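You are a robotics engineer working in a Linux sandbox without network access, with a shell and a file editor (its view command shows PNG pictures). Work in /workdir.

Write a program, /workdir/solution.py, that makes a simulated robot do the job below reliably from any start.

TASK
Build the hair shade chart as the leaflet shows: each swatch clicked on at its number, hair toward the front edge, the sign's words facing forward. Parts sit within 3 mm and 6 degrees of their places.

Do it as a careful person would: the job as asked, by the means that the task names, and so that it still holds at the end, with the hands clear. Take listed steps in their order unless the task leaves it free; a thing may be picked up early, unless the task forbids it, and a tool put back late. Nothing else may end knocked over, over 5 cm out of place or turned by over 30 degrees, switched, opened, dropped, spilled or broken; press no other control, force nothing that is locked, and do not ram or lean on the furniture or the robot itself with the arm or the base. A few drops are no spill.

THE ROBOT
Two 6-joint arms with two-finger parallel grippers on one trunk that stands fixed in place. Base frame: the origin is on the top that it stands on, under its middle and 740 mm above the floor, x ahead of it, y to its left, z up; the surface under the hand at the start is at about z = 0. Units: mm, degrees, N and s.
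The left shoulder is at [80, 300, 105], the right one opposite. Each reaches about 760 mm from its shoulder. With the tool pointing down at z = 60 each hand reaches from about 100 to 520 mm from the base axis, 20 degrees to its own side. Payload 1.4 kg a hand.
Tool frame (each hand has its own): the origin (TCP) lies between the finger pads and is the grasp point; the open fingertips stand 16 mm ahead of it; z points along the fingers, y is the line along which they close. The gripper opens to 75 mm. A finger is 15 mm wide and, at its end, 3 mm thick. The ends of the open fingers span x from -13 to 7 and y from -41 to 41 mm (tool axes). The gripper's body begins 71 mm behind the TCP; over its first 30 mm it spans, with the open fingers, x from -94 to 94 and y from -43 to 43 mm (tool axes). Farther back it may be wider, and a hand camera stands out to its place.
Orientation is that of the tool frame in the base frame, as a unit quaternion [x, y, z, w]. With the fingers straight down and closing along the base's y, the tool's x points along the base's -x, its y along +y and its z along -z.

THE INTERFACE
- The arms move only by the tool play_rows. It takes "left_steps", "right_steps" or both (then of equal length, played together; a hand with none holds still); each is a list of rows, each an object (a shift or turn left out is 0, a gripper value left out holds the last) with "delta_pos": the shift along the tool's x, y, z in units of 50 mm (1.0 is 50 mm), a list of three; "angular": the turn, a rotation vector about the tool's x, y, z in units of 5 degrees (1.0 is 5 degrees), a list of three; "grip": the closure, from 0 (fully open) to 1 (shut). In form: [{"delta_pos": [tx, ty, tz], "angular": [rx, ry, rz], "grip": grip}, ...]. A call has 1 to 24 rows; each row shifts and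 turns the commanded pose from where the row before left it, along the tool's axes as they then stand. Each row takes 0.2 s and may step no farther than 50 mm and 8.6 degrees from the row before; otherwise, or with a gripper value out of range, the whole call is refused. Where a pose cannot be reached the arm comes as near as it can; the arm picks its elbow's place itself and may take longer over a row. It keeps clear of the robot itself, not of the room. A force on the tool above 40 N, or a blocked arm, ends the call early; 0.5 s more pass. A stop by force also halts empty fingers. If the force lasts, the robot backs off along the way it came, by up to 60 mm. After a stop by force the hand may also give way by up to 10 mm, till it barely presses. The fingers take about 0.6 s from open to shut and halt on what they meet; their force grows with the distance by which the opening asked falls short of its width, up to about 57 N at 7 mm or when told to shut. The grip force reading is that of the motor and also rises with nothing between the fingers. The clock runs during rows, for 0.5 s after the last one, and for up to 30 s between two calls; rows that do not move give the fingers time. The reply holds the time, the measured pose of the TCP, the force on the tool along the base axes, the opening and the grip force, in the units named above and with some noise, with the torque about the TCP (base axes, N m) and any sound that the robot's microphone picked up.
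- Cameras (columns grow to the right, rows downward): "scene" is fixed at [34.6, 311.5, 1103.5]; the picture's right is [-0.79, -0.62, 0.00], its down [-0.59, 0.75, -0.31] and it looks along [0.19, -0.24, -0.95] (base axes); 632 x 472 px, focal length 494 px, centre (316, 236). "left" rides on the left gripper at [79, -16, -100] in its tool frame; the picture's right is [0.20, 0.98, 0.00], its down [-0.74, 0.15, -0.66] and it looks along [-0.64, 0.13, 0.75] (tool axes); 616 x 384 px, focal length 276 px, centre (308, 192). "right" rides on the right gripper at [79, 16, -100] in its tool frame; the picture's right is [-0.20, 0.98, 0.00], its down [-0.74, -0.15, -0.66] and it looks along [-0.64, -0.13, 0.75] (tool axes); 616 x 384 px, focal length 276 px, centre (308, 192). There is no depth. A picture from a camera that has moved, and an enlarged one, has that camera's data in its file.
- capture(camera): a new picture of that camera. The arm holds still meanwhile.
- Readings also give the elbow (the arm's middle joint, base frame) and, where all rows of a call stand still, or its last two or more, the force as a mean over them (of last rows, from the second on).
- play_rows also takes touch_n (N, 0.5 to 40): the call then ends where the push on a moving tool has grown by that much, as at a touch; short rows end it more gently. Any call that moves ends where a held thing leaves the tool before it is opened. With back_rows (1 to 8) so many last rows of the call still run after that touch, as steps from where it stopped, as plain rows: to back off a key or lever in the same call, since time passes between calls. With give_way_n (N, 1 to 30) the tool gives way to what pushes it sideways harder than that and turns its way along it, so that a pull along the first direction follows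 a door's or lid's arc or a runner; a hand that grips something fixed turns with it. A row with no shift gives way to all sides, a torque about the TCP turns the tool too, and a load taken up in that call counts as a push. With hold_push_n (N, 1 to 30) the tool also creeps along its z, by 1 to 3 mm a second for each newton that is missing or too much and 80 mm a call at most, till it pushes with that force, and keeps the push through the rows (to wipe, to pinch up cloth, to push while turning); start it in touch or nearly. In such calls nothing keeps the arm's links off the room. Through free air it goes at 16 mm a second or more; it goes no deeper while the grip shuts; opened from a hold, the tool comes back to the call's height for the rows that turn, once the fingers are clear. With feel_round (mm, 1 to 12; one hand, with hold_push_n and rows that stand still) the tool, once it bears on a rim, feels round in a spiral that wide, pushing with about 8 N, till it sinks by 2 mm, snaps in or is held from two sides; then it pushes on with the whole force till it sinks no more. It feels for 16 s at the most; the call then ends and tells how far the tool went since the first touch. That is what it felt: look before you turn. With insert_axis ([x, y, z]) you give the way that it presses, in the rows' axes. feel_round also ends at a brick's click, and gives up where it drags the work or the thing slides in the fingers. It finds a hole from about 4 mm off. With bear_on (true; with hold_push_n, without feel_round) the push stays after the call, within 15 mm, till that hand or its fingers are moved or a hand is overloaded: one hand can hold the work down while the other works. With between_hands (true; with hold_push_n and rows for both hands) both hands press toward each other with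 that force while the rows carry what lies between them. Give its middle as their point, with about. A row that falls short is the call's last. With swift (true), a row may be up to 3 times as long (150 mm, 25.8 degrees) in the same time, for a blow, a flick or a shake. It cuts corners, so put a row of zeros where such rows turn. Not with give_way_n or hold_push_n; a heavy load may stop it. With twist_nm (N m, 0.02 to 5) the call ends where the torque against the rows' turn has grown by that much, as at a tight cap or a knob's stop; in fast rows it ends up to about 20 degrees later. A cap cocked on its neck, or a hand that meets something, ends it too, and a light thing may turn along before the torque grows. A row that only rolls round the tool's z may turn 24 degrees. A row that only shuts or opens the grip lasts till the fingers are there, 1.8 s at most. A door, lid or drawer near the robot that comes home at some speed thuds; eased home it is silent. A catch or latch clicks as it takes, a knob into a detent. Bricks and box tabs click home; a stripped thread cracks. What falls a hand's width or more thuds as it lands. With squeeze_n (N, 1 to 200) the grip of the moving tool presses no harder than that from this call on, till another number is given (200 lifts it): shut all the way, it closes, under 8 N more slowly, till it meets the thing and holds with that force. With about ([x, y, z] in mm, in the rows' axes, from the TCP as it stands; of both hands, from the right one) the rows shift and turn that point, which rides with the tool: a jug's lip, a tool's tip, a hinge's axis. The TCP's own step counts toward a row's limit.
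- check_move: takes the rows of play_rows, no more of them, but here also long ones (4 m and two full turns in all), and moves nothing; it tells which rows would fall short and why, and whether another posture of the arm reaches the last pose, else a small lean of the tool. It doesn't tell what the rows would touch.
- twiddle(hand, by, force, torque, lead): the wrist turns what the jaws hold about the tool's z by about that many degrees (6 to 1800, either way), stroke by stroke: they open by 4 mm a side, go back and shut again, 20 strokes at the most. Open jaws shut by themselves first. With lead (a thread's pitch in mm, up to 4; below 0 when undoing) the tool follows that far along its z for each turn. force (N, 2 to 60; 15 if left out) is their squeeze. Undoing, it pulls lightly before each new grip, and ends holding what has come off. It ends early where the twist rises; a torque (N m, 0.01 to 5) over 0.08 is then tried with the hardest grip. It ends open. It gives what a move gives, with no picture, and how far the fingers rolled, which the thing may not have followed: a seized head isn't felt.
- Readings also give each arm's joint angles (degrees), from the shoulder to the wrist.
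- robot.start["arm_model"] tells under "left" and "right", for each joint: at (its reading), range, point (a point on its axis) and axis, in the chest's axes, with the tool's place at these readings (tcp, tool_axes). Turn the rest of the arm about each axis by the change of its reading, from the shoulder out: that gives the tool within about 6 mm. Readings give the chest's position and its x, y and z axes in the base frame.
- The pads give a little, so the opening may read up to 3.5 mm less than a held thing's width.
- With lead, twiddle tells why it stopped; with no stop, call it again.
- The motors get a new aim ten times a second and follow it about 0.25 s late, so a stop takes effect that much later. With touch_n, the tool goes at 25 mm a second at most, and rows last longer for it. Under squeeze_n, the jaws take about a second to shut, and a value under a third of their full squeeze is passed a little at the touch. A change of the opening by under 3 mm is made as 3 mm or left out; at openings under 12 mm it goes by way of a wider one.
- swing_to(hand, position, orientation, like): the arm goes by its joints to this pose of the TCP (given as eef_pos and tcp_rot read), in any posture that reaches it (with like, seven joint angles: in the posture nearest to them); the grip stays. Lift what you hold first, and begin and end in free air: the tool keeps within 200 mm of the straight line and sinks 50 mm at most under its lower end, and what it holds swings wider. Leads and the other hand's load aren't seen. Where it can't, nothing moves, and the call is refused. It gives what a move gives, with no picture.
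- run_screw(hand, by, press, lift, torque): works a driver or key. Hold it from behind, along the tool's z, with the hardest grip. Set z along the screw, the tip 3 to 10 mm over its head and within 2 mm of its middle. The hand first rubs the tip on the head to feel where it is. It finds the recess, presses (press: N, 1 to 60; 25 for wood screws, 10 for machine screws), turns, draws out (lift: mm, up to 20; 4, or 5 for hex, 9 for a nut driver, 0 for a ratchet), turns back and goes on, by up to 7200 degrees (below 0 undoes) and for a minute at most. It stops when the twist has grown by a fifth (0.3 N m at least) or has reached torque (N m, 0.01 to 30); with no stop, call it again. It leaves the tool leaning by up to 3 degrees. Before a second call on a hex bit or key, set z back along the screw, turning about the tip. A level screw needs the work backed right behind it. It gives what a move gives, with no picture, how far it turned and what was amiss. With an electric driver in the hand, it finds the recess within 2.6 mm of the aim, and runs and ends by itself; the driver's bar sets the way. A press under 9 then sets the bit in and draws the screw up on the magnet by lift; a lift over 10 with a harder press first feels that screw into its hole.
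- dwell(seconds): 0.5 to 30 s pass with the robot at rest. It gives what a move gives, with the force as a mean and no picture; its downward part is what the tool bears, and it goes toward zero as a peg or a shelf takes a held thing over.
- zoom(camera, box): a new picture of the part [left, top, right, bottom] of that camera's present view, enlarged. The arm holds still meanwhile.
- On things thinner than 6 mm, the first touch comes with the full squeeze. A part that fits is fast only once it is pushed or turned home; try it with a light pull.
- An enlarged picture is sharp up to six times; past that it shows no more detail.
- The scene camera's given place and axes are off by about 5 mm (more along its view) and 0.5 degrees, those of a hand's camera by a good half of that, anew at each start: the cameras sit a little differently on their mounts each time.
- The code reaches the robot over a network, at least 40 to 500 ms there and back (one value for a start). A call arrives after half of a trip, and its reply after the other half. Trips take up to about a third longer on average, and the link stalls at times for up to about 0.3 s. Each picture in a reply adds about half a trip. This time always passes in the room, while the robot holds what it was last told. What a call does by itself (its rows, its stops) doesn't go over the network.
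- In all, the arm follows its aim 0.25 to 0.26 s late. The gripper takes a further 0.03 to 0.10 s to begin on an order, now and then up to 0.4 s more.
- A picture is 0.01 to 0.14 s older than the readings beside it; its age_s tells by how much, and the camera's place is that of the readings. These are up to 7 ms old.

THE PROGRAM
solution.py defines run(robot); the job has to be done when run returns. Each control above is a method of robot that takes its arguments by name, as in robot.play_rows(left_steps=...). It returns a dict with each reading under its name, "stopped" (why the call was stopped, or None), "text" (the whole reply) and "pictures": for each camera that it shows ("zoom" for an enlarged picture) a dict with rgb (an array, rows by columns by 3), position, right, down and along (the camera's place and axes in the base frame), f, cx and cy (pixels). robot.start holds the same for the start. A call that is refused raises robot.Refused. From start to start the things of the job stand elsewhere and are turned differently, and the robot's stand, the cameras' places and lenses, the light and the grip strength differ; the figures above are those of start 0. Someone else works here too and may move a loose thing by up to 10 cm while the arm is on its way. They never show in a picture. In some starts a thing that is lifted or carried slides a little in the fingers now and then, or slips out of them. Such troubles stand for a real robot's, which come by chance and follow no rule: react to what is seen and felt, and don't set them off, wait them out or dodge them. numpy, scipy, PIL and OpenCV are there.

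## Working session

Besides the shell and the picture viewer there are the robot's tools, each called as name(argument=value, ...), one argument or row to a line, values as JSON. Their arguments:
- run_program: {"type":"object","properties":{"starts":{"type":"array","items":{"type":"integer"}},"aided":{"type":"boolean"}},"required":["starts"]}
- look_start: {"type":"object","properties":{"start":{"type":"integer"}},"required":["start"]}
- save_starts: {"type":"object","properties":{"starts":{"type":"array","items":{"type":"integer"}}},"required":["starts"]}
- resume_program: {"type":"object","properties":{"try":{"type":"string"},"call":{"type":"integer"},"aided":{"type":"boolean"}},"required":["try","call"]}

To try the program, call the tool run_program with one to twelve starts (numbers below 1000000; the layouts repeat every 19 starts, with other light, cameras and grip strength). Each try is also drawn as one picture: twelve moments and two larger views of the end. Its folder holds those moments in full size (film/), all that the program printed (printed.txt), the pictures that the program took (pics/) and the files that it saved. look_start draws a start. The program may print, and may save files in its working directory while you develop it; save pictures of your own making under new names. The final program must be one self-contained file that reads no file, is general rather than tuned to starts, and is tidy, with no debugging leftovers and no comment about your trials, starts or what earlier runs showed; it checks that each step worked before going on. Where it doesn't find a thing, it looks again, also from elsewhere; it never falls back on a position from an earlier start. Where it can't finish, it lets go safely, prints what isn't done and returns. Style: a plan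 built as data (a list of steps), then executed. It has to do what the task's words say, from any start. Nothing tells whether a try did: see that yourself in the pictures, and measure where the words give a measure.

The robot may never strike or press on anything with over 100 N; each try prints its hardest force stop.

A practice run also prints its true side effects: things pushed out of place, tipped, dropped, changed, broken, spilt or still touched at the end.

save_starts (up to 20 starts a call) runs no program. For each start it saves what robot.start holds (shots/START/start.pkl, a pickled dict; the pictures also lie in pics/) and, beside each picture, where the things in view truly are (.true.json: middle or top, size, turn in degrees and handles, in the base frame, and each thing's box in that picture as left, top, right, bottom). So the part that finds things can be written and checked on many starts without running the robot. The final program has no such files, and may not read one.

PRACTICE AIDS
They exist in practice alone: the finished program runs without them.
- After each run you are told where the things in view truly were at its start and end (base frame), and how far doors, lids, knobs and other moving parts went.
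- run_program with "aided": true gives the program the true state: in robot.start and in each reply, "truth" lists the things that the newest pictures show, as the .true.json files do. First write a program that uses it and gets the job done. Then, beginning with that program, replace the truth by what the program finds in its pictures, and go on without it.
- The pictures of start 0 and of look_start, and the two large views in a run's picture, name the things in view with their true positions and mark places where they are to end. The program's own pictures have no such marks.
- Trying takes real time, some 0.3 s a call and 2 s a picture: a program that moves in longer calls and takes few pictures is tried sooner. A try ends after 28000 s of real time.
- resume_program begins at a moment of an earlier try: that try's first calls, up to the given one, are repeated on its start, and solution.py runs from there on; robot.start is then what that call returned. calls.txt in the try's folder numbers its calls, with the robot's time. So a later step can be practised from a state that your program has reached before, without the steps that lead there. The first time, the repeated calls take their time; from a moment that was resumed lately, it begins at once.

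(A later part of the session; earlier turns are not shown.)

```bash
cd /workdir && cat src/i_job.py; cat dev/wrap.py; echo ------; cat dev/x4.py; echo -----; cat dev/x1.py
```

```text
# ---------------------------------------------------------------- the job

LOOKOUTS = np.array([(30, -10, 75, 80, 90, 90), (50, 25, 75, 70, 100, -50), (45, 5, 100, 62, 90, 30),
                     (0, -25, 90, 80, 90, 90), (-15, 5, 60, 80, 90, 90)], float)
PRESS_FORCES, MOST_MOVES, MOST_SETBACKS = (24, 33), 14, 4


class Builder:
    def __init__(self, robot, parts):
        self.link, self.world = Link(robot), World(parts)
        self.arms = [Arm(self.link, hand) for hand in ("left", "right")]
        self.eyes = Eyes(self.link, self.arms, self.world)
        self.stale = self.upset = False

    # Moving about

    def sweep(self, arm, goal, width=None):
        """Moves an arm to some joint angles, over whatever is in the way."""
        arm.anchor()
        arm.fix = np.eye(4)
        corners = route(arm, goal, self.world.relief(arm.held), width or arm.width)
        arm.play([*arm.paced(corners, 0.7 if arm.held else 1), goal], width)

    def clear_away(self, but=None):
        for arm in self.arms:
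            if arm is not but and arm.q[0] > REST[0] + 5:
                self.sweep(arm, REST)

    def travel(self, arm, T, width=None):
        self.clear_away(but=arm)
        arm.fix = np.eye(4)
        self.sweep(arm, arm.angles(T), width)

    # Looking

    def survey(self):
        """Swings both arms out of the scene camera's sight and finds everything."""
        aside = np.r_[-90, REST[1:]]
        for arm in self.arms:
            self.sweep(arm, aside)
            arm.play(arm.paced([self.eyes.hideout(arm)], 1))
        try:
            self.eyes.survey()
        finally:
            for arm in self.arms:
                arm.play(arm.paced([aside, REST], 1))
                arm.anchored = None
        self.stale = False

    def look_around(self, wanted):
        """Looks from the hands, from one lookout after the other, for as long as more is wanted."""
        for arm, q in itertools.product(reversed(self.arms), LOOKOUTS):
            if wanted():
                self.clear_away(but=arm)
                self.sweep(arm, q, 75)
                view = self.eyes.look(arm)
                snap("cal", view, self.world.shapes())  #D
                if view.placed:
                    self.eyes.review(view)
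                if view.placed and self.world.doubtful() and view.T[2, 3] > 300:
                    self.eyes.find_doubtful(arm.view(zoom=1.875), around(view.T[:3, 3], 340))

    def get_ready(self):
        """Finds everything. Looking from all lookouts also teaches where the hands truly are."""
        self.survey()
        self.look_around(lambda: True)
        self.look_around(self.world.doubtful)
        sign = self.world.parts[-1]
        if sign.T is not None:
            self.world.fixtures.append((HOLDER, shift(z=-sign.T[2, 3]) @ sign.T))

    def sight(self, arm):
        """Where the held part is over the chart, by a fresh picture."""
        view = self.eyes.look(arm, at_chart=True)
        if not view.placed:
            raise Setback("the chart is not where it was")
        self.eyes.in_hand(view, arm)

    # Handling a part

    def approach(self, thing, move):
        """Hovers over a thing and tells whether it lies as the move expects."""
        expected, tool = thing.T, thing.T @ move.grip
        self.travel(move.arm, shift(z=headroom(thing, thing.T, tool)) @ tool, max(move.width + 13, 45))
        self.eyes.examine(self.eyes.look(move.arm), thing)
        return max(gap(expected, thing.T)) < 8

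    def pick(self, thing, move):
        arm, T = move.arm, thing.T @ move.grip
        T[2, 3] += max(0, 3.2 - self.world.relief(thing).clearance(app(T, finger_points(move.width + 2)), 0))
        arm.settle(shift(z=headroom(thing, thing.T, T) - 10) @ T, T, width=move.width + 13)
        if gap(arm.tool, T)[0] > 2:
            arm.settle(T)
        arm.grip(0)
        note("  width", arm.width)  #D
        if not max(move.width - 5.5, 1.5) < arm.width < move.width + 2:
            raise Setback("the fingers missed it")
        hold, pinch, axis = inv(arm.tool) @ thing.T, app(move.grip, PINCH), np.abs(move.grip[:3, 1]).argmax()
        squared = rotv(np.cross(hold[:3, axis] * np.sign(hold[1, axis]), (0, 1, 0))) @ hold[:3, :3]
        arm.hold = arm.first_hold = pose(squared, app(hold, pinch) * (1, 0, 1) - squared @ pinch)
        arm.held, arm.taken_at = thing, thing.T
        thing.clicked = False
        record("grip", self.eyes, arm.view(), thing, arm)  #D
        spy(arm, "grip")  #D
        arm.glide(shift(z=HOVER) @ arm.tool)

    def let_go(self, arm, rest=None):
        """Opens the fingers with the arm relaxed, and lifts them clear. The part comes to lie as high and level as its rest."""
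        thing, rise = arm.held, HOVER
        if thing:
            thing.T, arm.held = arm.tool @ arm.hold, None
            if rest is not None:
                thing.T = pose(rest[:3, :3], np.r_[thing.T[:2, 3], rest[2, 3]])
            rise = headroom(thing, thing.T, arm.tool)
        arm.play([arm.q] * 3, min(arm.width + 13, 75))
        arm.glide(shift(z=rise) @ arm.tool)

    def put_down(self, thing, move):
        arm = move.arm
        self.travel(arm, shift(z=20) @ move.target @ inv(arm.hold))
        self.eyes.in_hand(self.eyes.look(arm), arm)
        arm.play(arm.straight([shift(z=z) @ move.target @ inv(arm.hold) for z in (12, -2)], 0.2))
        self.let_go(arm, move.target)

    def enter(self, arm, entry):
        """Leads the held part through one stage of its way in, again and again till it has gone in."""
        def probes(T):
            return app(arm.tool @ arm.hold, entry.probes) - app(T, entry.probes)

        for nudge in entry.nudges:
            across = unit(arm.tool[:3, 1] * (1, 1, 0))
            way = shift(*nudge @ [np.cross(across, UP), across]) @ self.world.base.T @ entry.poses
            lifted, aim = shift(z=max(0, -probes(way[0])[:, 2].min())) @ arm.tool, way[0] @ inv(arm.hold)
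            arm.settle(lifted, shift(-entry.in_front) @ aim, aim)
            self.sight(arm)
            for _ in range(4):
                note("  aim", nudge, probes(way[0]))  #D
                if probes(way[0])[:, 2].min() > 4:
                    arm.glide(shift(-entry.in_front, 0, 3) @ arm.tool)
                    arm.glide(shift(-entry.in_front) @ way[0] @ inv(arm.hold))
                elif (np.abs(probes(way[0])[:, :2]) < entry.within).all():
                    break
                arm.settle(way[0] @ inv(arm.hold))
            way = way @ inv(arm.hold)
            arm.play([*arm.straight(way[1:], 0.1), *arm.shaken(arm.angles(way[-1]))[2:]])
            note("  DOWN", probes(self.world.seat(arm.held)), arm.reading("wrist_force"))  #D
            if probes(self.world.seat(arm.held))[:, 2].max() < entry.under:
                return
        raise Setback("it does not go in")

    def insert(self, thing, move):
        arm = move.arm
        self.travel(arm, self.world.way_in(thing)[0] @ inv(arm.hold))
        self.sight(arm)
        for entry in thing.entries:
            self.enter(arm, entry)
        self.let_go(arm)
        thing.T = move.target
        self.eyes.examine(self.eyes.look(arm, at_chart=True), thing)
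        note("  RESULT", thing.name, to_twist(inv(move.target) @ thing.T))  #D

    def press_home(self, thing, move):
        """Presses on a swatch's clip with the shut fingertips till it is heard to click."""
        arm, R = move.arm, (self.world.seat(thing) @ move.grip)[:3, :3]
        tip, top = np.array([1 - np.clip(30 * R[2, 0], -3, 3), 0, 16]), app(self.world.seat(thing), (0, 0, thing.shape.hi[2]))
        above, touching, clear = (pose(R, top + (0, 0, z) - R @ tip) for z in (5, -2.5, 18))
        for force in PRESS_FORCES:
            arm.settle(above, width=0)
            pressing = arm.angles(touching) + np.outer([0.15, 0.4, 0.7, 0.92, 1, 1, 0.7, 0.35, 0.1], arm.push(np.array([0, 0, -force]), top))
            arm.play([*arm.straight([touching], 0.1), *pressing, *map(arm.angles, (touching, above, clear))])
            note("  pressed", force, thing.clicked)  #D
            if thing.clicked:
                return

    def take_back(self, arm):
        """Returns what a hand still holds to where it was taken. Tried for a second time, it leaves that undone."""
        thing, origin, arm.taken_at = arm.held, arm.taken_at, None
        arm.grip(0)
        if arm.width < 1.5:
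            arm.held = None
            thing.lose()
        elif origin is not None:
            arm.glide(shift(z=max(0, 95 - app(arm.tool @ arm.hold, thing.shape.corners)[:, 2].min())) @ arm.tool)
            self.travel(arm, shift(z=HOVER) @ origin @ inv(arm.hold))
            arm.glide(origin @ inv(arm.hold), 0.15)
            self.let_go(arm, origin)

    def recover(self):
        """After a setback, brings both hands into free air and empty."""
        for arm in self.arms if self.upset else ():
            arm.anchor()
            if arm.held:
                self.take_back(arm)
            if arm.held or self.world.relief().clearance(app(arm.tool, finger_points(arm.width)), 10) < 5:
                self.let_go(arm)
        self.upset = False

    def choose_move(self, thing):
        checkpoint(self, thing.name)  #D
        if thing.T is None or self.stale:
            self.survey()
            self.look_around(lambda: thing.evidence < 0)
        move = None if thing.T is None else next_move(self.world, self.arms, thing)
        if move is None:
            raise Setback("it is not to be seen" if thing.T is None else "no hand can take it")
        note(" move", move.arm.hand, round(move.cost, 2), move.final, move.target[:3, 3], round(yaw_of(move.target)), round(tilt_of(move.target)), "grip", move.grip[:3, 2], app(move.grip, PINCH))  #D
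        return move

    def make(self, thing, move):
        if not self.approach(thing, move):
            return
        if not self.world.in_place(thing) or thing.stuck and not thing.clicked:
            self.pick(thing, move)
            (self.insert if move.final else self.put_down)(thing, move)
        if self.world.in_place(thing):
            if thing.clicks and not thing.clicked:
                self.press_home(thing, move)
            thing.T, thing.stuck = self.world.seat(thing), thing.clicks and not thing.clicked
            thing.seated = not thing.stuck

    def advance(self, thing):
        """Takes a part one move nearer to its seat. Till it is through, the move counts as one that went wrong."""
        self.recover()
        move, self.link.work = self.choose_move(thing), thing
        thing.blunders.append(move)
        self.make(thing, move)
        thing.blunders.pop()

    def attempt(self, action, *arguments):
        try:
            action(*arguments)
            return True
        except Setback as trouble:
            print("Setback:", trouble)
            note("SETBACK", trouble)  #D
            self.upset = self.stale = True
            return False

    def fit(self, thing):
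        """Makes move after move, and starts afresh after setbacks, till a part is in its seat."""
        setbacks = 0
        for _ in range(MOST_MOVES):
            if thing.seated or setbacks == MOST_SETBACKS:
                return
            setbacks += not self.attempt(self.advance, thing)

    def carry_out(self, step):
        """Fits a step's parts, looks the whole chart over, and sees again to whatever is not found in its seat."""
        if all(part.seated for part in step.needs) and not all(part.seated for part in step.parts):
            for part in step.parts:
                self.fit(part)
            fitted = self.world.chart()[1:]
            self.recover()
            self.survey()
            for part in fitted:
                self.fit(part)

    def finish(self):
        """Leaves both hands empty and clear."""
        for action in (self.recover, self.recover, self.clear_away):
            self.attempt(action)


Step = collections.namedtuple("Step", "parts needs")


def make_plan():
    """The leaflet's steps in their order: the parts to fit, and those that must be in place for it."""
    strips, posts = {row: Strip(row) for row in CHART}, [Post("left post", 1), Post("right post", -1)]
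    return [Step(list(strips.values()), needs=[]),
            *(Step([Swatch(row, column) for column in range(len(COLUMNS))], needs=[strips[row]]) for row in CHART),
            Step(posts, needs=[]),
            Step([Sign("sign")], needs=posts)]


def run(robot):
    plan = make_plan()
    builder = Builder(robot, [part for step in plan for part in step.parts])
    builder.plan = plan  #D
    if any(builder.attempt(builder.get_ready) for _ in range(2)):
        for step in plan * 2:
            builder.attempt(builder.carry_out, step)
    builder.finish()
    undone = [part.name for part in builder.world.loose()]
    print("Not done: " + ", ".join(undone) if undone else "The shade chart is built.")
    checkpoint(builder, "end")  #D


# ---- development harness
import os, pickle, time, traceback, glob, io
np.set_printoptions(precision=2, suppress=True, linewidth=200)
_S = dict(n=0, t=0, t0=time.time(), out=None)
def note(*a):
    if _S['out'] is None: _S['out'] = open('out.txt', 'w')
    _S['out'].write('%d %.0f ' % (_S['n'], _S['t']) + ' '.join(' '.join(str(x).split()) if isinstance(x, np.ndarray) else str(x) for x in a) + '\n'); _S['out'].flush()
def called(name, arguments, reply):
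    _S['n'] += 1; _S['t'] = reply.get('t', _S['t'])
    extra = {k: v for k, v in reply.items() if not k.startswith(('left', 'right', 'chest', 'stopped in', 'stops so')) and k not in ('t', 'text', 'pictures') and v}
    if extra and (name not in ('capture', 'zoom') or 'heard' in extra): note('   !!', extra)
    if name in ('capture', 'zoom'):
        os.makedirs('my', exist_ok=True); k = 'zoom' if name == 'zoom' else arguments['camera']; p = reply['pictures'][k]; f = 'my/%04d_%s' % (_S['n'], k)
        cv2.imwrite(f + '.png', np.ascontiguousarray(np.asarray(p['rgb'], np.uint8)[:, :, ::-1]), [cv2.IMWRITE_PNG_COMPRESSION, 1])
        __import__('json').dump({a: np.asarray(b).tolist() for a, b in p.items() if a != 'rgb'}, open(f + '.json', 'w'))
    if _S['n'] == 1: pickle.dump(_S['robot'].start, open('start.pkl', 'wb'))
    with open('log.pkl', 'ab') as f: pickle.dump((_S['n'], name, arguments, {k: v for k, v in reply.items() if k != 'pictures'}), f)
def snap(tag, v, parts, more=()):
    im = v.rgb.copy()
    for ps, bl, col in ((parts, more, (0, 255, 0)), (more, (), (255, 0, 255))):
        if ps:
            uv = v.project(v.outline(ps, bl)[0])
            for u in uv[v.shows(uv)]: cv2.circle(im, tuple(int(x) for x in np.rint(u * 16)), 8, col, -1, cv2.LINE_AA, 4)
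    cv2.imwrite('s%04d_%s.jpg' % (_S['n'], tag), im[:, :, ::-1])
def record(kind, eyes, view, thing, arm=None):
    with open('sights.pkl', 'ab') as f: pickle.dump(dict(kind=kind, n=_S['n'], VT=view.T, covered=cv2.imencode('.png', view.covered)[1], name=thing.name, world={t.name: (t.T, t.seated) for t in eyes.world.things}, tool=arm and arm.tool, first=arm and arm.first_hold), f)
def spy(arm, tag):
    if _S.get('spy'):
        Q = app(inv(arm.mount), PINCH + (0, 0, 6)); c = np.round(Q[:2] / Q[2] * 276 + (308, 192)); arm.link.call('zoom', camera=arm.hand, box=np.r_[c - (102.5, 64), c + (102.5, 64)].tolist())
        with open('spy.pkl', 'ab') as f: pickle.dump(dict(tag=tag, n=_S['n'], name=arm.held.name, hand=arm.hand, mount=arm.mount, tool=arm.tool, hold=arm.hold, first=arm.first_hold, width=arm.width), f)
class _P(pickle.Pickler):
    def persistent_id(s, o):
        if o is _S.get('robot', _S): return 'robot'
        if isinstance(o, type) and globals().get(o.__name__) is o and o.__name__ != 'Rotation': return o.__name__
class _U(pickle.Unpickler):
    def persistent_load(s, k): return _S.get('robot') if k == 'robot' else globals()[k]
def checkpoint(b, tag):
    note('== CHECKPOINT', tag, 'real %.0f cpu %.0f rss %d' % (time.time() - _S['t0'], time.process_time(), __import__('resource').getrusage(0).ru_maxrss/1024))
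    sc = b.eyes.scene
    if sc is not None and not os.path.exists('scene.pkl'):
        c = copy.copy(sc); c.soft = None; c._edge_maps = None; c._likeness = {}; c.rgb = cv2.imencode('.jpg', sc.rgb, [1, 97])[1]; _P(open('scene.pkl', 'wb')).dump(c)
    b.eyes.scene = None
    for t in b.world.things:
        if t.seated or not isinstance(t, Post): t.clues = []
        for v, _ in t.clues: v._edge_maps = None; v._likeness = {}
    with open('c%04d.pkl' % _S['n'], 'wb') as f: _P(f).dump(b)
    b.eyes.scene = sc
def restore(d, n):
    b = _U(open('%s/c%04d.pkl' % (d, n), 'rb')).load()
    c = b.eyes.scene = _U(open(d + '/scene.pkl', 'rb')).load(); c.rgb = cv2.imdecode(c.rgb, 1); c.soft = cv2.GaussianBlur(c.rgb.astype(np.float32), (0, 0), 0.7)
    return b
cv2.setNumThreads(1)
------
_run = run
def run(robot):
    _S['robot']=robot
    try: _run(robot)
    except Exception: note(traceback.format_exc()); raise
_S['spy']=True
-----
_run = run
def run(robot):
    _S['robot']=robot
    try: _run(robot)
    except Exception: note(traceback.format_exc()); raise
```

```bash
cd /workdir && cat dev/par.sh dev/sv.py dev/ed.py; cat dev/lib.py | cut -c1-240; grep -h "sign" v/w80/s.txt v/w80/l.txt | cut -c1-200
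```

```text
#!/bin/bash
# par.sh mode start...
export OMP_NUM_THREADS=1 OPENBLAS_NUM_THREADS=1; cd /workdir/dev; m=$1; shift
echo ${@:-20 330033 80 110011 550055 27 69 87 86 47 2 16} | tr ' ' '\n' | xargs -P2 -I{} python sv.py {} $m 2>&1 | cut -c1-500
exec(open('/workdir/dev/lib.py').read())
def one(r,s,mode):
    """mode s: survey and save; l: load and look"""
    global note, snap
    d=f'/workdir/v/w{s}'; os.makedirs(d,exist_ok=True); os.chdir(d)
    log=open(f'{d}/{mode}.txt','w')
    def note(*a): print(*[' '.join(str(x).split()) if isinstance(x,np.ndarray) else x for x in a],file=log,flush=True)
    R=_S['robot']=Replay(rundir(r,s),s); t=time.process_time()
    if mode=='s':
        b=Builder(R,make_parts())
        try: b.survey()
        except Setback as e: print(s,e); return
        os.system('rm -f *.pkl'); _S['n']=0; checkpoint(b,'')
    else:
        b=restore(d,0); R.pics=[p for p in R.pics if p[1]!='scene']*2; b.survey=lambda:None
        def snap(*a): _S['n']=R.n; _snap(*a)
        b.get_ready(); del b.survey; _S['n']=1; checkpoint(b,'')
    off,E=errors(b.world,s); e=np.array(list(E.values())); ok=norm(e)<5
    sh=lambda n:n.replace('swatch ','').replace(' strip','')
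    print(s,'rms',np.round(np.sqrt((e[ok]**2).mean(0)),1),'doubt',*[sh(p.name)+'?'*(p.T is None) for p in b.world.things if p.T is None or p in b.world.doubtful()],'| bad',*[sh(k)+str(np.round(v)) for k,v in E.items() if norm(v)>=5 and not (k[-2:] in('B1','T3','S1','.0') and 45<norm(v)<57)],'| trays',*[np.round(app(b.world.M,t.T[:3,3])[:2]) for t in b.world.trays if t.T is not None],'cpu %.0f'%(time.process_time()-t),flush=True)
if __name__=='__main__':
    a=sys.argv[1]
    for r,s in (SURVEYS[int(a[1])::2] if a[0]=='h' else [x for x in SURVEYS if str(x[1]) in a.split(',')]):
        for m in sys.argv[2]: one(r,s,m)
def sub(f,*pairs):
    p='/workdir/'+(f if '/' in f else 'src/'+f+'.py'); s=open(p).read()
    for a,b in zip(pairs[::2],pairs[1::2]):
        if isinstance(a,tuple):
            assert s.count(a[0])==1,(s.count(a[0]),a[0]); i=s.index(a[0]); j=s.index(a[1],i) if a[1] else len(s); s=s[:i]+b+s[j:]
        else:
            assert s.count(a)==1,(s.count(a),a); s=s.replace(a,b)
    open(p,'w').write(s)
import glob, json, pickle, time, sys, os
for _f in sorted(glob.glob('/workdir/src/*.py')): exec(compile(open(_f).read(),_f,'exec'))
exec(open('/workdir/dev/wrap.py').read())
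def note(*a): print(*a)
_snap=snap
def snap(*a): pass
def called(*a): pass
def make_parts(): return [p for s in make_plan() for p in s.parts]
def record(*a): pass
def loadpic(f):
    f=f[:-4] if f.endswith('.png') else f
    p=json.load(open(f+'.json')); p={k:np.array(v) if isinstance(v,list) else v for k,v in p.items()}
    p['rgb']=cv2.imread(f+'.png')[:,:,::-1].copy(); return p
def save(im,n='a'): cv2.imwrite(f'/workdir/v/{n}.png',np.ascontiguousarray(im[:,:,::-1]) if im.ndim==3 else im)
def tile(ims,cols):
    h=max(i.shape[0] for i in ims); w=max(i.shape[1] for i in ims)
    M=np.zeros((h*((len(ims)+cols-1)//cols),w*cols,3),np.uint8)
    for k,i in enumerate(ims): M[k//cols*h:k//cols*h+i.shape[0],k%cols*w:k%cols*w+i.shape[1]]=i if i.ndim==3 else i[...,None]
    return M
def draw(v,parts,blockers=(),s=1,im=None,col=(0,255,0),text=None):
    if im is None:
        im=v.rgb.copy(); im[v.covered>0]=im[v.covered>0]//2+np.array([40,0,0],np.uint8)
        im=cv2.resize(im,None,fx=s,fy=s,interpolation=cv2.INTER_CUBIC if s>1 else cv2.INTER_AREA)
    if parts:
        P,D=v.outline(parts,blockers); uv=v.project(P)
        for u in uv[v.shows(uv)]: cv2.circle(im,tuple(int(x) for x in np.rint(((u+.5)*s-.5)*16)),12,col,-1,cv2.LINE_AA,4)
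    if text: cv2.putText(im,text,(3,12),0,.45,(255,255,0))
    return im
def rect(v,F,xr,yr,s):
    X,Y=np.meshgrid(np.arange(xr[1],xr[0],-1/s),np.arange(yr[1],yr[0],-1/s),indexing='ij')
    return v.colours(v.project(app(F,np.stack([X,Y,0*X],-1)))).astype(np.uint8)
def runpics(run):
    """(call, name, kw, readings, picture file) for each picture of a run that saved log.pkl"""
    d=glob.glob(f'/workdir/runs/{run:03d}_*')[0]
    log=pickle.load(open(d+'/log.pkl','rb'))
    fs=sorted([f for f in glob.glob(d+'/pics/*.png') if not os.path.basename(f).startswith('000_')],key=lambda f:int(os.path.basename(f).split('_')[0]))
    out=[];last=None
    for n,name,kw,e in log:
        if 'left_eef_pos' in e: last=e
        if name in('capture','zoom') and len(out)<len(fs): out.append((n,name,kw,last,fs[len(out)]))
    return out,log
def readT(e,h): return pose(Rotation.from_quat(e[h+'_tcp_rot']).as_matrix(),e[h+'_eef_pos'])

def coverfingers(v,T,w):
    for s in(-1,1):
        P=np.array([(9,0,17),(-6,0,17),(9,4,17),(-6,4,17),(14,0,-65),(-65,0,-65),(18,26,-65),(-65,26,-65)],float)
        P[:,1]=s*(P[:,1]+w/2); v.cover(app(T,P),3*v.f/130)
    v.cover(app(T,grid([-94,5],[-60,60],[-66,-80])),5)
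def mosaic(s):
    fs=sorted(glob.glob(f'/workdir/runs/006_start{s}/pics/*zoom.png'))
    return stitch(loadpic(sorted(glob.glob(f'/workdir/runs/006_start{s}/pics/*scene.png'))[-1]),[loadpic(f) for f in fs],3)
SV=[0,1,2,6,7,9,12,14,16,17]
def truth(s):
    T={}
    for cam in ['scene','left','right']:
        for t in json.load(open(f'/workdir/shots/{s%19}/pics/000_{cam}.true.json'))['things']: T[(t['name'],tuple(t['centre']))]=t
    return list(T.values())
def calls(d):
    f=open(d+'/log.pkl','rb'); out=[]
    while True:
        try: out.append(pickle.load(f))
        except EOFError: return out
def pictures(d):
    fs=sorted(glob.glob(d+'/my/*.png'))
    out=[];last=None
    for n,name,kw,e in calls(d):
        if 'left_eef_pos' in e: last=e
        if name in('capture','zoom') and len(out)<len(fs): out.append((n,kw['camera'],last,fs[len(out)]))
    return out
def rundir(r,s): return '/workdir/runs/%03d_start%d'%(r,s)
class Replay:
    """Gives the recorded pictures in their order; a move sets the readings to those of the next picture."""
    class Refused(Exception): pass
    def __init__(s,d,start,after=0):
        s.pics=[p for p in pictures(d) if p[0]>after]; s.start=pickle.load(open(d+'/start.pkl','rb')); s.n=0; s.moved=True
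        if '021_' in d:
            k={}; out=[]
            for p in s.pics:
                if 'zoom' not in p[3]: k[p[1]]=k.get(p[1],0)+1
                if k[p[1]]<6: out.append(p)
            s.pics=out
    def __getattr__(s,name):
        def f(**kw):
            if name not in('capture','zoom'):
                while s.pics and 'zoom' in s.pics[0][3]: s.pics.pop(0)
                s.moved=True; return s.pics[0][2] if s.pics else s.e
            if name=='capture' and not s.moved: return dict(text='',pictures={kw['camera']:loadpic(s.file)})
            s.moved=False
            if name=='zoom' and not (s.pics and 'zoom' in s.pics[0][3]): return dict(text='',pictures={'zoom':loadpic(s.file)})
            s.n,c,s.e,file=s.pics.pop(0); s.file=file; assert c==kw['camera'],(s.n,c,kw)
            return dict(text='',pictures={'zoom' if name=='zoom' else c:loadpic(file)})
        return f
SURVEYS=[(21,s) for s in (20, 330033, 110011, 550055, 27, 69, 80, 87, 86, 47, 2, 16)]
OLD=[(16,s) for s in (20,330033,110011,23,550055,69,48,6006,8008,37,33,36)]+[(12,s) for s in (27,19,21,24,25,26)]+[(10,2)]
def alltruth(s):
    T={}
    for k in os.listdir('/workdir/shots'):
        if int(k)%19==s%19:
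            for cam in ['scene','left','right']:
                for t in json.load(open(f'/workdir/shots/{k}/pics/000_{cam}.true.json'))['things']: T[(t['name'],tuple(np.round(np.array(t['centre'])/4)))]=t
    return list(T.values())
def errors(w,s):
    """rigid offset of the world from the truth, and each thing's remaining error"""
    tr=alltruth(s); ts=[t for t in [w.base]+w.parts if t.T is not None]
    C=np.array([app(t.T,(t.shape.lo+t.shape.hi)/2 if not isinstance(t,Swatch) else (-19.3,0,8.5)) for t in ts]); key=lambda t:type(t).__name__.lower() if not isinstance(t,Sign) else 'chart sign'
    cand=[np.array([x['centre'] for x in tr if key(t) in x['name']]) for t in ts]
    M=shift(*(cand[0][0]-C[0])[:2])
    for _ in range(3):
        D=np.array([c[norm(c-p).argmin()] for c,p in zip(cand,app(M,C))]); ok=norm(D-app(M,C))<25
        a,b=C[ok]-C[ok].mean(0),D[ok]-D[ok].mean(0); R=Rz(np.degrees(np.angle(((b[:,0]+1j*b[:,1])*(a[:,0]-1j*a[:,1])).sum())))
        M=pose(R,(D[ok].mean(0)-R@C[ok].mean(0))*(1,1,0))
    w.M=M; return np.r_[(C[0]-app(M,C[0]))[:2],-yaw_of(M)],{t.name:e for t,e in zip(ts,app(M,C)-D)}
def sights(r,s,kind=None,name=''):
    f=open(rundir(r,s)+'/sights.pkl','rb'); out=[]
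    while True:
        try: x=pickle.load(f); out+=x if isinstance(x,list) else [x]
        except EOFError: break
    P={n:f for n,c,e,f in pictures(rundir(r,s))}
    for x in out: x['pic']=P[x['n']]; x['id']=(r,s,x['n'])
    return [x for x in out if kind in (None,x['kind']) and name in x['name']]
def sview(x):
    v=View(loadpic(x['pic'])); v.T=x['VT']; v.covered=cv2.imdecode(x['covered'],0); return v
def sworld(x):
    w=World(make_parts())
    for t in w.things: t.T,t.seated=x['world'][t.name]
    return w,[t for t in w.things if t.name==x['name']][0]
  hunt sign [475.64 376.6 3.89] 0 92 [0.49 0.8 0. 0.09]
  review sign [-5.29 -1.99 0. 0. -0. -0.3 ] [0.5 0.64 0. 0.99] [475.64 376.6 3.89]
  review sign [-8.64 -2.91 -0. -0. -0. -0.25] [0.5 0.51 0. 0.91] [475.64 376.6 3.89]
```

```bash
cd /workdir && grep -H "SETBACK\|SLID\|thud" runs/0{10,17,20}_*/out.txt | cut -c1-220; cat dev/rep.py; cat dev/downs.py
```

```text
runs/010_start2/out.txt:116 316 SETBACK it is not to be seen
runs/010_start2/out.txt:143 408 SETBACK it is not to be seen
runs/010_start2/out.txt:170 503 SETBACK it is not to be seen
runs/010_start2/out.txt:197 600 SETBACK it is not to be seen
runs/010_start2/out.txt:272 819 SETBACK it is not to be seen
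runs/010_start2/out.txt:299 919 SETBACK it is not to be seen
runs/010_start2/out.txt:358 1072 SETBACK stopped in row 6 (right hand): the held thing left the tool; the commanded pose is now the measured one
runs/010_start2/out.txt:440 1289 SETBACK it does not go in
runs/010_start2/out.txt:449 1308 SETBACK the hand is held up
runs/010_start2/out.txt:471 1361 SETBACK the hand is held up
runs/010_start7/out.txt:177 395 SETBACK the hand is held up
runs/010_start7/out.txt:267 606 SETBACK the hand is held up
runs/010_start9/out.txt:192 459 SETBACK no hand can take it
runs/010_start9/out.txt:207 488 SETBACK no hand can take it
runs/010_start9/out.txt:222 517 SETBACK no hand can take it
runs/010_start9/out.txt:237 546 SETBACK no hand can take it
runs/010_start9/out.txt:586 1352 SETBACK the hand is held up
runs/017_start32/out.txt:255 527 SETBACK it does not go in
runs/017_start32/out.txt:354 734 SETBACK it does not go in
runs/017_start32/out.txt:559 1121 SETBACK stopped in row 8 (right hand): the held thing left the tool; the commanded pose is now the measured one
runs/017_start32/out.txt:639 1277   SLID
runs/017_start32/out.txt:713 1428   SLID
runs/017_start32/out.txt:715 1434 SETBACK the hand is held up
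runs/017_start39/out.txt:470 959 SETBACK it is not where it seemed to be
runs/017_start39/out.txt:512 1066 SETBACK it is not where it seemed to be
runs/017_start39/out.txt:558 1156 SETBACK stopped in row 4 (left hand): the held thing left the tool; the commanded pose is now the measured one
runs/017_start40/out.txt:250 523 SETBACK the hand is held up
runs/017_start47/out.txt:126 253 SETBACK stopped in row 1 (right hand): the force on the tool passed its limit at 40 N (the readings are from after the stop); the commanded pose is now the measured one
runs/017_start47/out.txt:361 681 SETBACK it is not where it seemed to be
runs/020_start80/out.txt:55 160 SETBACK no hand can take it
runs/020_start80/out.txt:114 328 SETBACK no hand can take it
runs/020_start80/out.txt:173 497 SETBACK no hand can take it
runs/020_start80/out.txt:232 671 SETBACK no hand can take it
runs/020_start80/out.txt:246 726 SETBACK no hand can take it
runs/020_start80/out.txt:261 768 SETBACK no hand can take it
runs/020_start80/out.txt:276 813 SETBACK no hand can take it
runs/020_start80/out.txt:291 857 SETBACK no hand can take it
runs/020_start80/out.txt:315 917 SETBACK stopped in row 5 (left hand): the held thing left the tool; the commanded pose is now the measured one
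runs/020_start80/out.txt:582 1463 SETBACK it is not where it seemed to be
runs/020_start80/out.txt:595 1513 SETBACK no hand can take it
runs/020_start80/out.txt:610 1563 SETBACK no hand can take it
runs/020_start80/out.txt:625 1614 SETBACK no hand can take it
runs/020_start80/out.txt:640 1664 SETBACK no hand can take it
runs/020_start80/out.txt:700 1819 SETBACK no hand can take it
runs/020_start80/out.txt:759 1988 SETBACK no hand can take it
runs/020_start80/out.txt:820 2172 SETBACK it is not where it seemed to be
runs/020_start80/out.txt:1043 2601 SETBACK no hand can take it
runs/020_start80/out.txt:1057 2641 SETBACK no hand can take it
runs/020_start80/out.txt:1072 2677 SETBACK no hand can take it
runs/020_start80/out.txt:1087 2716 SETBACK no hand can take it
runs/020_start84/out.txt:247 494 SETBACK the fingers missed it
runs/020_start86/out.txt:246 420 SETBACK the hand is held up
runs/020_start86/out.txt:269 457 SETBACK the hand is held up
runs/020_start87/out.txt:501 981 SETBACK it does not go in
runs/020_start87/out.txt:562 1097 SETBACK it is not where it seemed to be
import sys,re,glob
def report(d):
    out=[];cur=None
    for l in open(d+'/out.txt'):
        p=l.split(None,2)
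        if len(p)<3 or not p[0].isdigit(): continue
        r=p[2].strip()
        if r.startswith('== CHECKPOINT'):
            n=re.sub(r' real.*','',r[14:]).replace('swatch ','').replace(' strip','')
            if n!=cur: out.append(' '+n+':'); cur=n
        elif r.startswith('move'): out.append(r.split()[1][0].upper() if 'True' in r else r.split()[1][0])
        elif r.startswith('DOWN'): out.append('.')
        elif r.startswith('pressed'): out.append('+' if 'True' in r else '-')
        elif r.startswith('SETBACK'): out.append('[%s %s]'%(p[0],r[8:60]))
        elif r.startswith('hunt') and cur: out.append('h')
        elif r.startswith('SLID'): out.append('~')
        elif r.startswith('chart'): out.append('/')
        elif r.startswith('!!') and 'snap' not in r and 'stopped' not in r: out.append('{%s %s}'%(p[0],r[3:60]))
        elif 'Traceback' in r: out.append('CRASH')
    print(d.split('/')[-1],'t',p[1],''.join(out))
for a in sys.argv[1:]:
    for d in sorted(glob.glob('/workdir/runs/%s*'%a)): report(d)
import re,sys,glob
for d in sorted(sum((glob.glob('/workdir/runs/%s_*'%a) for a in sys.argv[1:]),[])):
    try: L=open(d+'/out.txt').read().splitlines()
    except: continue
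    print('==',d)
    cur=None
    for l in L:
        if ' move ' in l: mv=re.sub(r'.*move (\w+).*grip (\[.*?\]).*',r'\1 \2',l); hs=[]
        if 'in hand' in l:
            m=re.search(r'in hand (.*?) \[(.*?)\] \[(.*?)\]',l); name=m.group(1); v=[float(x) for x in m.group(2).split()]; hs.append('(%.1f %.1f %.1f|%.2f)'%(v[0],v[2],v[4],float(m.group(3).split()[1])))
        if 'slid?' in l or 'SLID' in l: hs.append(l.split(None,2)[2])
        if 'DOWN' in l:
            print(l.split()[0],name,mv,' '.join(hs),'->',re.search(r'\[\[.*?\]\]',l).group(0)); hs=[]
```

```bash
cd /workdir && cat dev/pl.py dev/mc.py dev/why.py | cut -c1-260; sed -n '/^2[34][0-9] /p;/^2[5-9][0-9] /p' runs/020_start86/out.txt | grep -v "confirm\|hunt" | cut -c1-200 | head -60; ls shots
```

```text
exec(open('lib.py').read())
S=[s for r,s in SURVEYS[int(sys.argv[1][1])::2]] if sys.argv[1][0]=='h' else [int(s) for s in sys.argv[1].split(',')]
for s in S:
    b=restore(f'/workdir/v/w{s}',0); w=b.world; out=[]; t0=time.time(); n=0
    if len(w.fixtures)<2 and w.parts[-1].T is not None: w.fixtures.append((HOLDER, shift(z=-w.parts[-1].T[2, 3]) @ w.parts[-1].T))
    w.fixtures[0]=(ROBOT,np.eye(4))
    for t in w.parts:
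        if t.T is None: out.append(t.name+':unseen'); t.T=w.seat(t); t.seated=True; continue
        cs=[];hs=''
        for k in range(8):
            m=next_move(w,b.arms,t)
            if m is None: cs.append(np.inf); break
            cs.append(m.cost); t.T=m.target; n+=1; hs+=m.arm.hand[0]+('H' if app(m.grip,PINCH)[0]<-20 else '')+('Z' if m.width==17 else '')
            if m.final: break
        if cs[0]>3.6 or len(cs)>2 or 'H' in hs or 'Z' in hs: out.append('%s:%s %s'%(t.name,hs,np.round(cs,1)))
        t.T=w.seat(t); t.seated=True
    print(s,s%19,'moves',n,'%.0fs'%(time.time()-t0),'; '.join(out),flush=True)
exec(open('lib.py').read())
GOOD=[19,110011,21,23,24,25,26,27,8008,48,69,33,36,37]
A=[restore(f'/workdir/v/w{s}',0).arms for s in (19,21,24,25,26,8008,48,33,36,37)]
def plan(w,arms,t):
    cs=[];hs=''
    for k in range(8):
        m=next_move(w,arms,t)
        if m is None: cs.append(np.inf); break
        sk=np.degrees(np.arccos(min(1,np.abs(m.grip[:3,1]).max())))
        cs.append(m.cost); t.T=m.target; hs+=m.arm.hand[0]+('H' if app(m.grip,PINCH)[0]<-20 else '')+{17:'Z',10:'P'}.get(m.width,'')+('%.0f'%sk if sk>1 else '')
        if m.final: break
    return '%s:%.1f'%(hs,cs[0])
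if __name__=='__main__':
  if len(sys.argv)<2:
    for a in A: print(*[np.round(np.r_[x.correction.x[:2],x.correction.errors(np.array([0,50,50,80,90,0.]))[1]],1) for x in a])
  for job in sys.argv[1:]:
    s,name=job.split(':'); w=restore(f'/workdir/v/w{s}',0).world; t=[p for p in w.parts if name in p.name][0]; T=t.T; out=[]
    if len(w.fixtures)<2: w.fixtures.append((HOLDER, shift(z=-w.parts[-1].T[2, 3]) @ w.parts[-1].T))
    w.fixtures[0]=(ROBOT,np.eye(4))
    for p in w.parts[:w.parts.index(t)]: p.T=w.seat(p); p.seated=True
    for arms in A: t.T=T; out.append(plan(w,arms,t))
    print(s,int(s)%19,name,*out,flush=True)
exec(open('lib.py').read())
def why(b,name):
    w=b.world; t=[p for p in w.parts if name in p.name][0]
    for p in w.parts[:w.parts.index(t)]: p.T=w.seat(p); p.seated=True
    relief=w.relief(t); G=Grips(t,0); print(t.name,t.T[:3,3],yaw_of(t.T),tilt_of(t.T))
    for arm in b.arms:
        tools=t.T@G.poses; ok=np.flatnonzero((tools[:,2,2]<-.1)&(np.abs(tools[:,2,1])<.6))
        near = np.clip(arm.chain.ik(pose(Ry(-15) @ DOWN, t.T[:3, 3])), *arm.chain.limits.T)
        q=arm.correction.readings(np.array([t.T,shift(z=HOVER)@t.T])[:,None]@G.poses[ok],near); room=arm.chain.room(q).min(0)
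        print(arm.hand,'best room',room.max(), 'take',G.rate(arm,t.T,[shift(z=HOVER)@t.T],relief).min(),'seat',G.rate(arm,w.seat(t),w.way_in(t),relief).min())
        for k,qq,r in zip(ok,q[0],room):
            if r>-1:
                f=app(tools[k],finger_points(G.widths[k]+2)); f2=app(tools[k],finger_points(G.widths[k]+9)); B=app(tools[k],BODY); c=B[:,2]-relief.under(B,10)
                print('  ',app(G.poses[k],PINCH),'z',tools[k][:3,2],'q',np.round(qq),'room %.1f fing %.1f body %.0f/%.0f'%(r,min(relief.clearance(f,1),relief.clearance(f2,1)),c.min(),relief.clearance(B,3)),BODY[c.argmin()],np.round(B[c.argmin()]))
if __name__=='__main__':
    b=restore(f'/workdir/v/w{sys.argv[1]}',0); why(b,sys.argv[2]); print(b.arms[1].chain.limits.T)
230 383   aim [0. 0.] [[-2.59 1.35 1.03]]
231 386    settle [ 0.49 0.03 0.3 0.02 0.19 -0.05] [ 0.02 -0.15 0.19 -0.17 0.16 0.02] [-0.03 0.03 -0.03 -0.03 -0.07 -0.04]
231 386   aim [0. 0.] [[-0.41 0.03 -0.49]]
232 389   DOWN [[-0.44 1.19 4.59]] [-0.7 0.1 -0.1]
233 392    settle [-1.05 -0.32 -0.37 -0.12 0.2 -0.13] [ 0.18 -0.1 0.37 -0.2 0.27 0.32] [-0.03 -0.02 0.03 -0.08 -0.01 -0.03]
234 392   look right True [-0.65 -0.29 0.29 -0.06 0.07 -0.02] sigma [1.08 1.08 1.08 0.29 0.3 0.28] 0.68 843
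234 392   in hand swatch 5.6 [ 0.01 -0.24 -0.4 -0.02 -0.57 -0.08] [0.17 0.78 0.12]
235 392   aim [0. 0.] [[ 1.21 -0.68 0.34]]
236 395    settle [ 1.04 -0.89 3.28 0.29 0.16 0.09] [ 0.08 -0.12 -0.52 0.32 -0. -0.12] [ 0.03 -0.06 0.22 -0.15 0.09 0.11]
236 395   aim [0. 0.] [[ 0.21 -1. -3.46]]
237 398    settle [ 0.15 0.35 1.01 0.16 0.04 -0.01] [-0.01 -0.43 0.59 -0.33 -0.05 -0.05] [ 0.06 -0.1 -0.09 -0.01 0.09 0.07]
237 398   aim [0. 0.] [[ 0.23 0.29 -1. ]]
238 401   DOWN [[-0.5 1.3 1.19]] [1.1 1.4 1.7]
241 404   look right True [ 1.13 0.53 0.49 0.13 0.18 -0.06] sigma [1.06 1.07 1.06 0.28 0.29 0.28] 0.7 937
241 404   lying swatch 5.6 [-0.11 0.34 1.68 -0.42 -1.55 -0.95] [0.62 0.89 0.44]
241 404   RESULT swatch 5.6 [ 0.11 0.28 1.68 -0.41 -1.55 -0.95]
242 407    settle [-0.84 0.2 -2.63 -0.24 -0.33 0.13] [-0.09 0.58 -0.5 0.3 -0.17 -0.09] [ 0.06 -0.33 0.27 -0.16 0.07 0.05]
243 411    !! {'heard': 'snap'}
243 411   pressed 24 True
243 411 == CHECKPOINT swatch 6.4 real 1526 cpu 42 rss 462
243 411  move right 3.22 False [ 227.92 -327.82 6. ] -100 0 grip [-0.13 0. -0.99] [-4. 0. 9.5]
245 416   look right False [ 1.25 -0.83 -0.83 -0.08 0.21 0.23] sigma [1.74 1.7 1.52 0.41 0.41 0.4 ] 0.73 838
245 416   lying swatch 6.4 [ 0.07 0.19 0.15 -0.34 -0.57 -0.23] [0.8 0.88 0.6 ]
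246 420    settle [ -5.2 -3.13 -14.19 1.5 -2.32 -0.06] [-0.34 2.09 2.08 -1.93 -1.59 -0.26] [ 0.03 0.02 -0.02 -0.03 0.01 0.02]
246 420 SETBACK the hand is held up
250 425 == CHECKPOINT swatch 6.4 real 1579 cpu 44 rss 462
263 436   chart [ 0.31 0.01 0. -0. -0. -0.04] 0.62 2389
265 448  move right 3.8 False [ 227.92 -327.82 6. ] -100 0 grip [-0.13 0. -0.99] [-1. 0. 9.5]
268 453   look right False [ 0.08 0.36 -0.24 0.05 0.08 -0.2 ] sigma [1.19 1.2 1.19 0.33 0.33 0.31] 0.75 858
268 453   lying swatch 6.4 [ 0.01 0.03 0.21 -0.11 -0.56 -0.05] [0.82 0.88 0.6 ]
269 457    settle [ -2.28 -2.68 -13.36 1.31 -1.53 0.26] [-0.27 1.93 1.88 -2.37 -1.38 -0.51] [0. 0. 0. 0. 0. 0.]
269 457 SETBACK the hand is held up
273 461 == CHECKPOINT swatch 6.4 real 1702 cpu 49 rss 462
286 472   chart [ 0. -0. 0. -0. -0. -0.] 0.62 2389
288 484  move right 4.47 False [ 227.92 -327.82 6. ] -100 0 grip [-0.13 0. -0.99] [-1. 0. 9.5]
291 489   look right False [ 0.06 -0.03 0.02 -0.04 0.07 -0.14] sigma [1.1 1.1 1.11 0.3 0.31 0.29] 0.73 868
291 489   lying swatch 6.4 [ 0.05 -0.01 0. -0.23 -0.2 0.11] [0.82 0.91 0.6 ]
292 493    settle [-3.67 0.39 -5.13 0.25 -1.12 -0.24] [-0.34 0.67 0.88 -0.43 -0.28 -0.08] [0. 0. 0. 0. 0. 0.]
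293 496    settle [-3.07 0.32 -4.38 0.13 -1.02 -0.25] [-0.23 0.65 0.69 -0.33 -0.17 0.02] [0. 0. 0. 0. 0. 0.]
294 497   width 18.5
0
1
10
1001
10010
11
110011
12
123456
13
14
15
16
17
18
19
2
20
2002
21
22
220022
23
24
25
26
27
28
29
3
30
3003
31
32
33
330033
34
35
36
37
38
39
4
40
4004
41
42
43
44
440044
45
46
47
48
49
5
50
5005
51
52
53
54
55
550055
56
57
58
59
6
60
6006
61
62
63
64
65
66
660066
67
68
69
7
70
7007
71
72
73
74
75
76
77
770077
8
8008
880088
9
9009
990099
```

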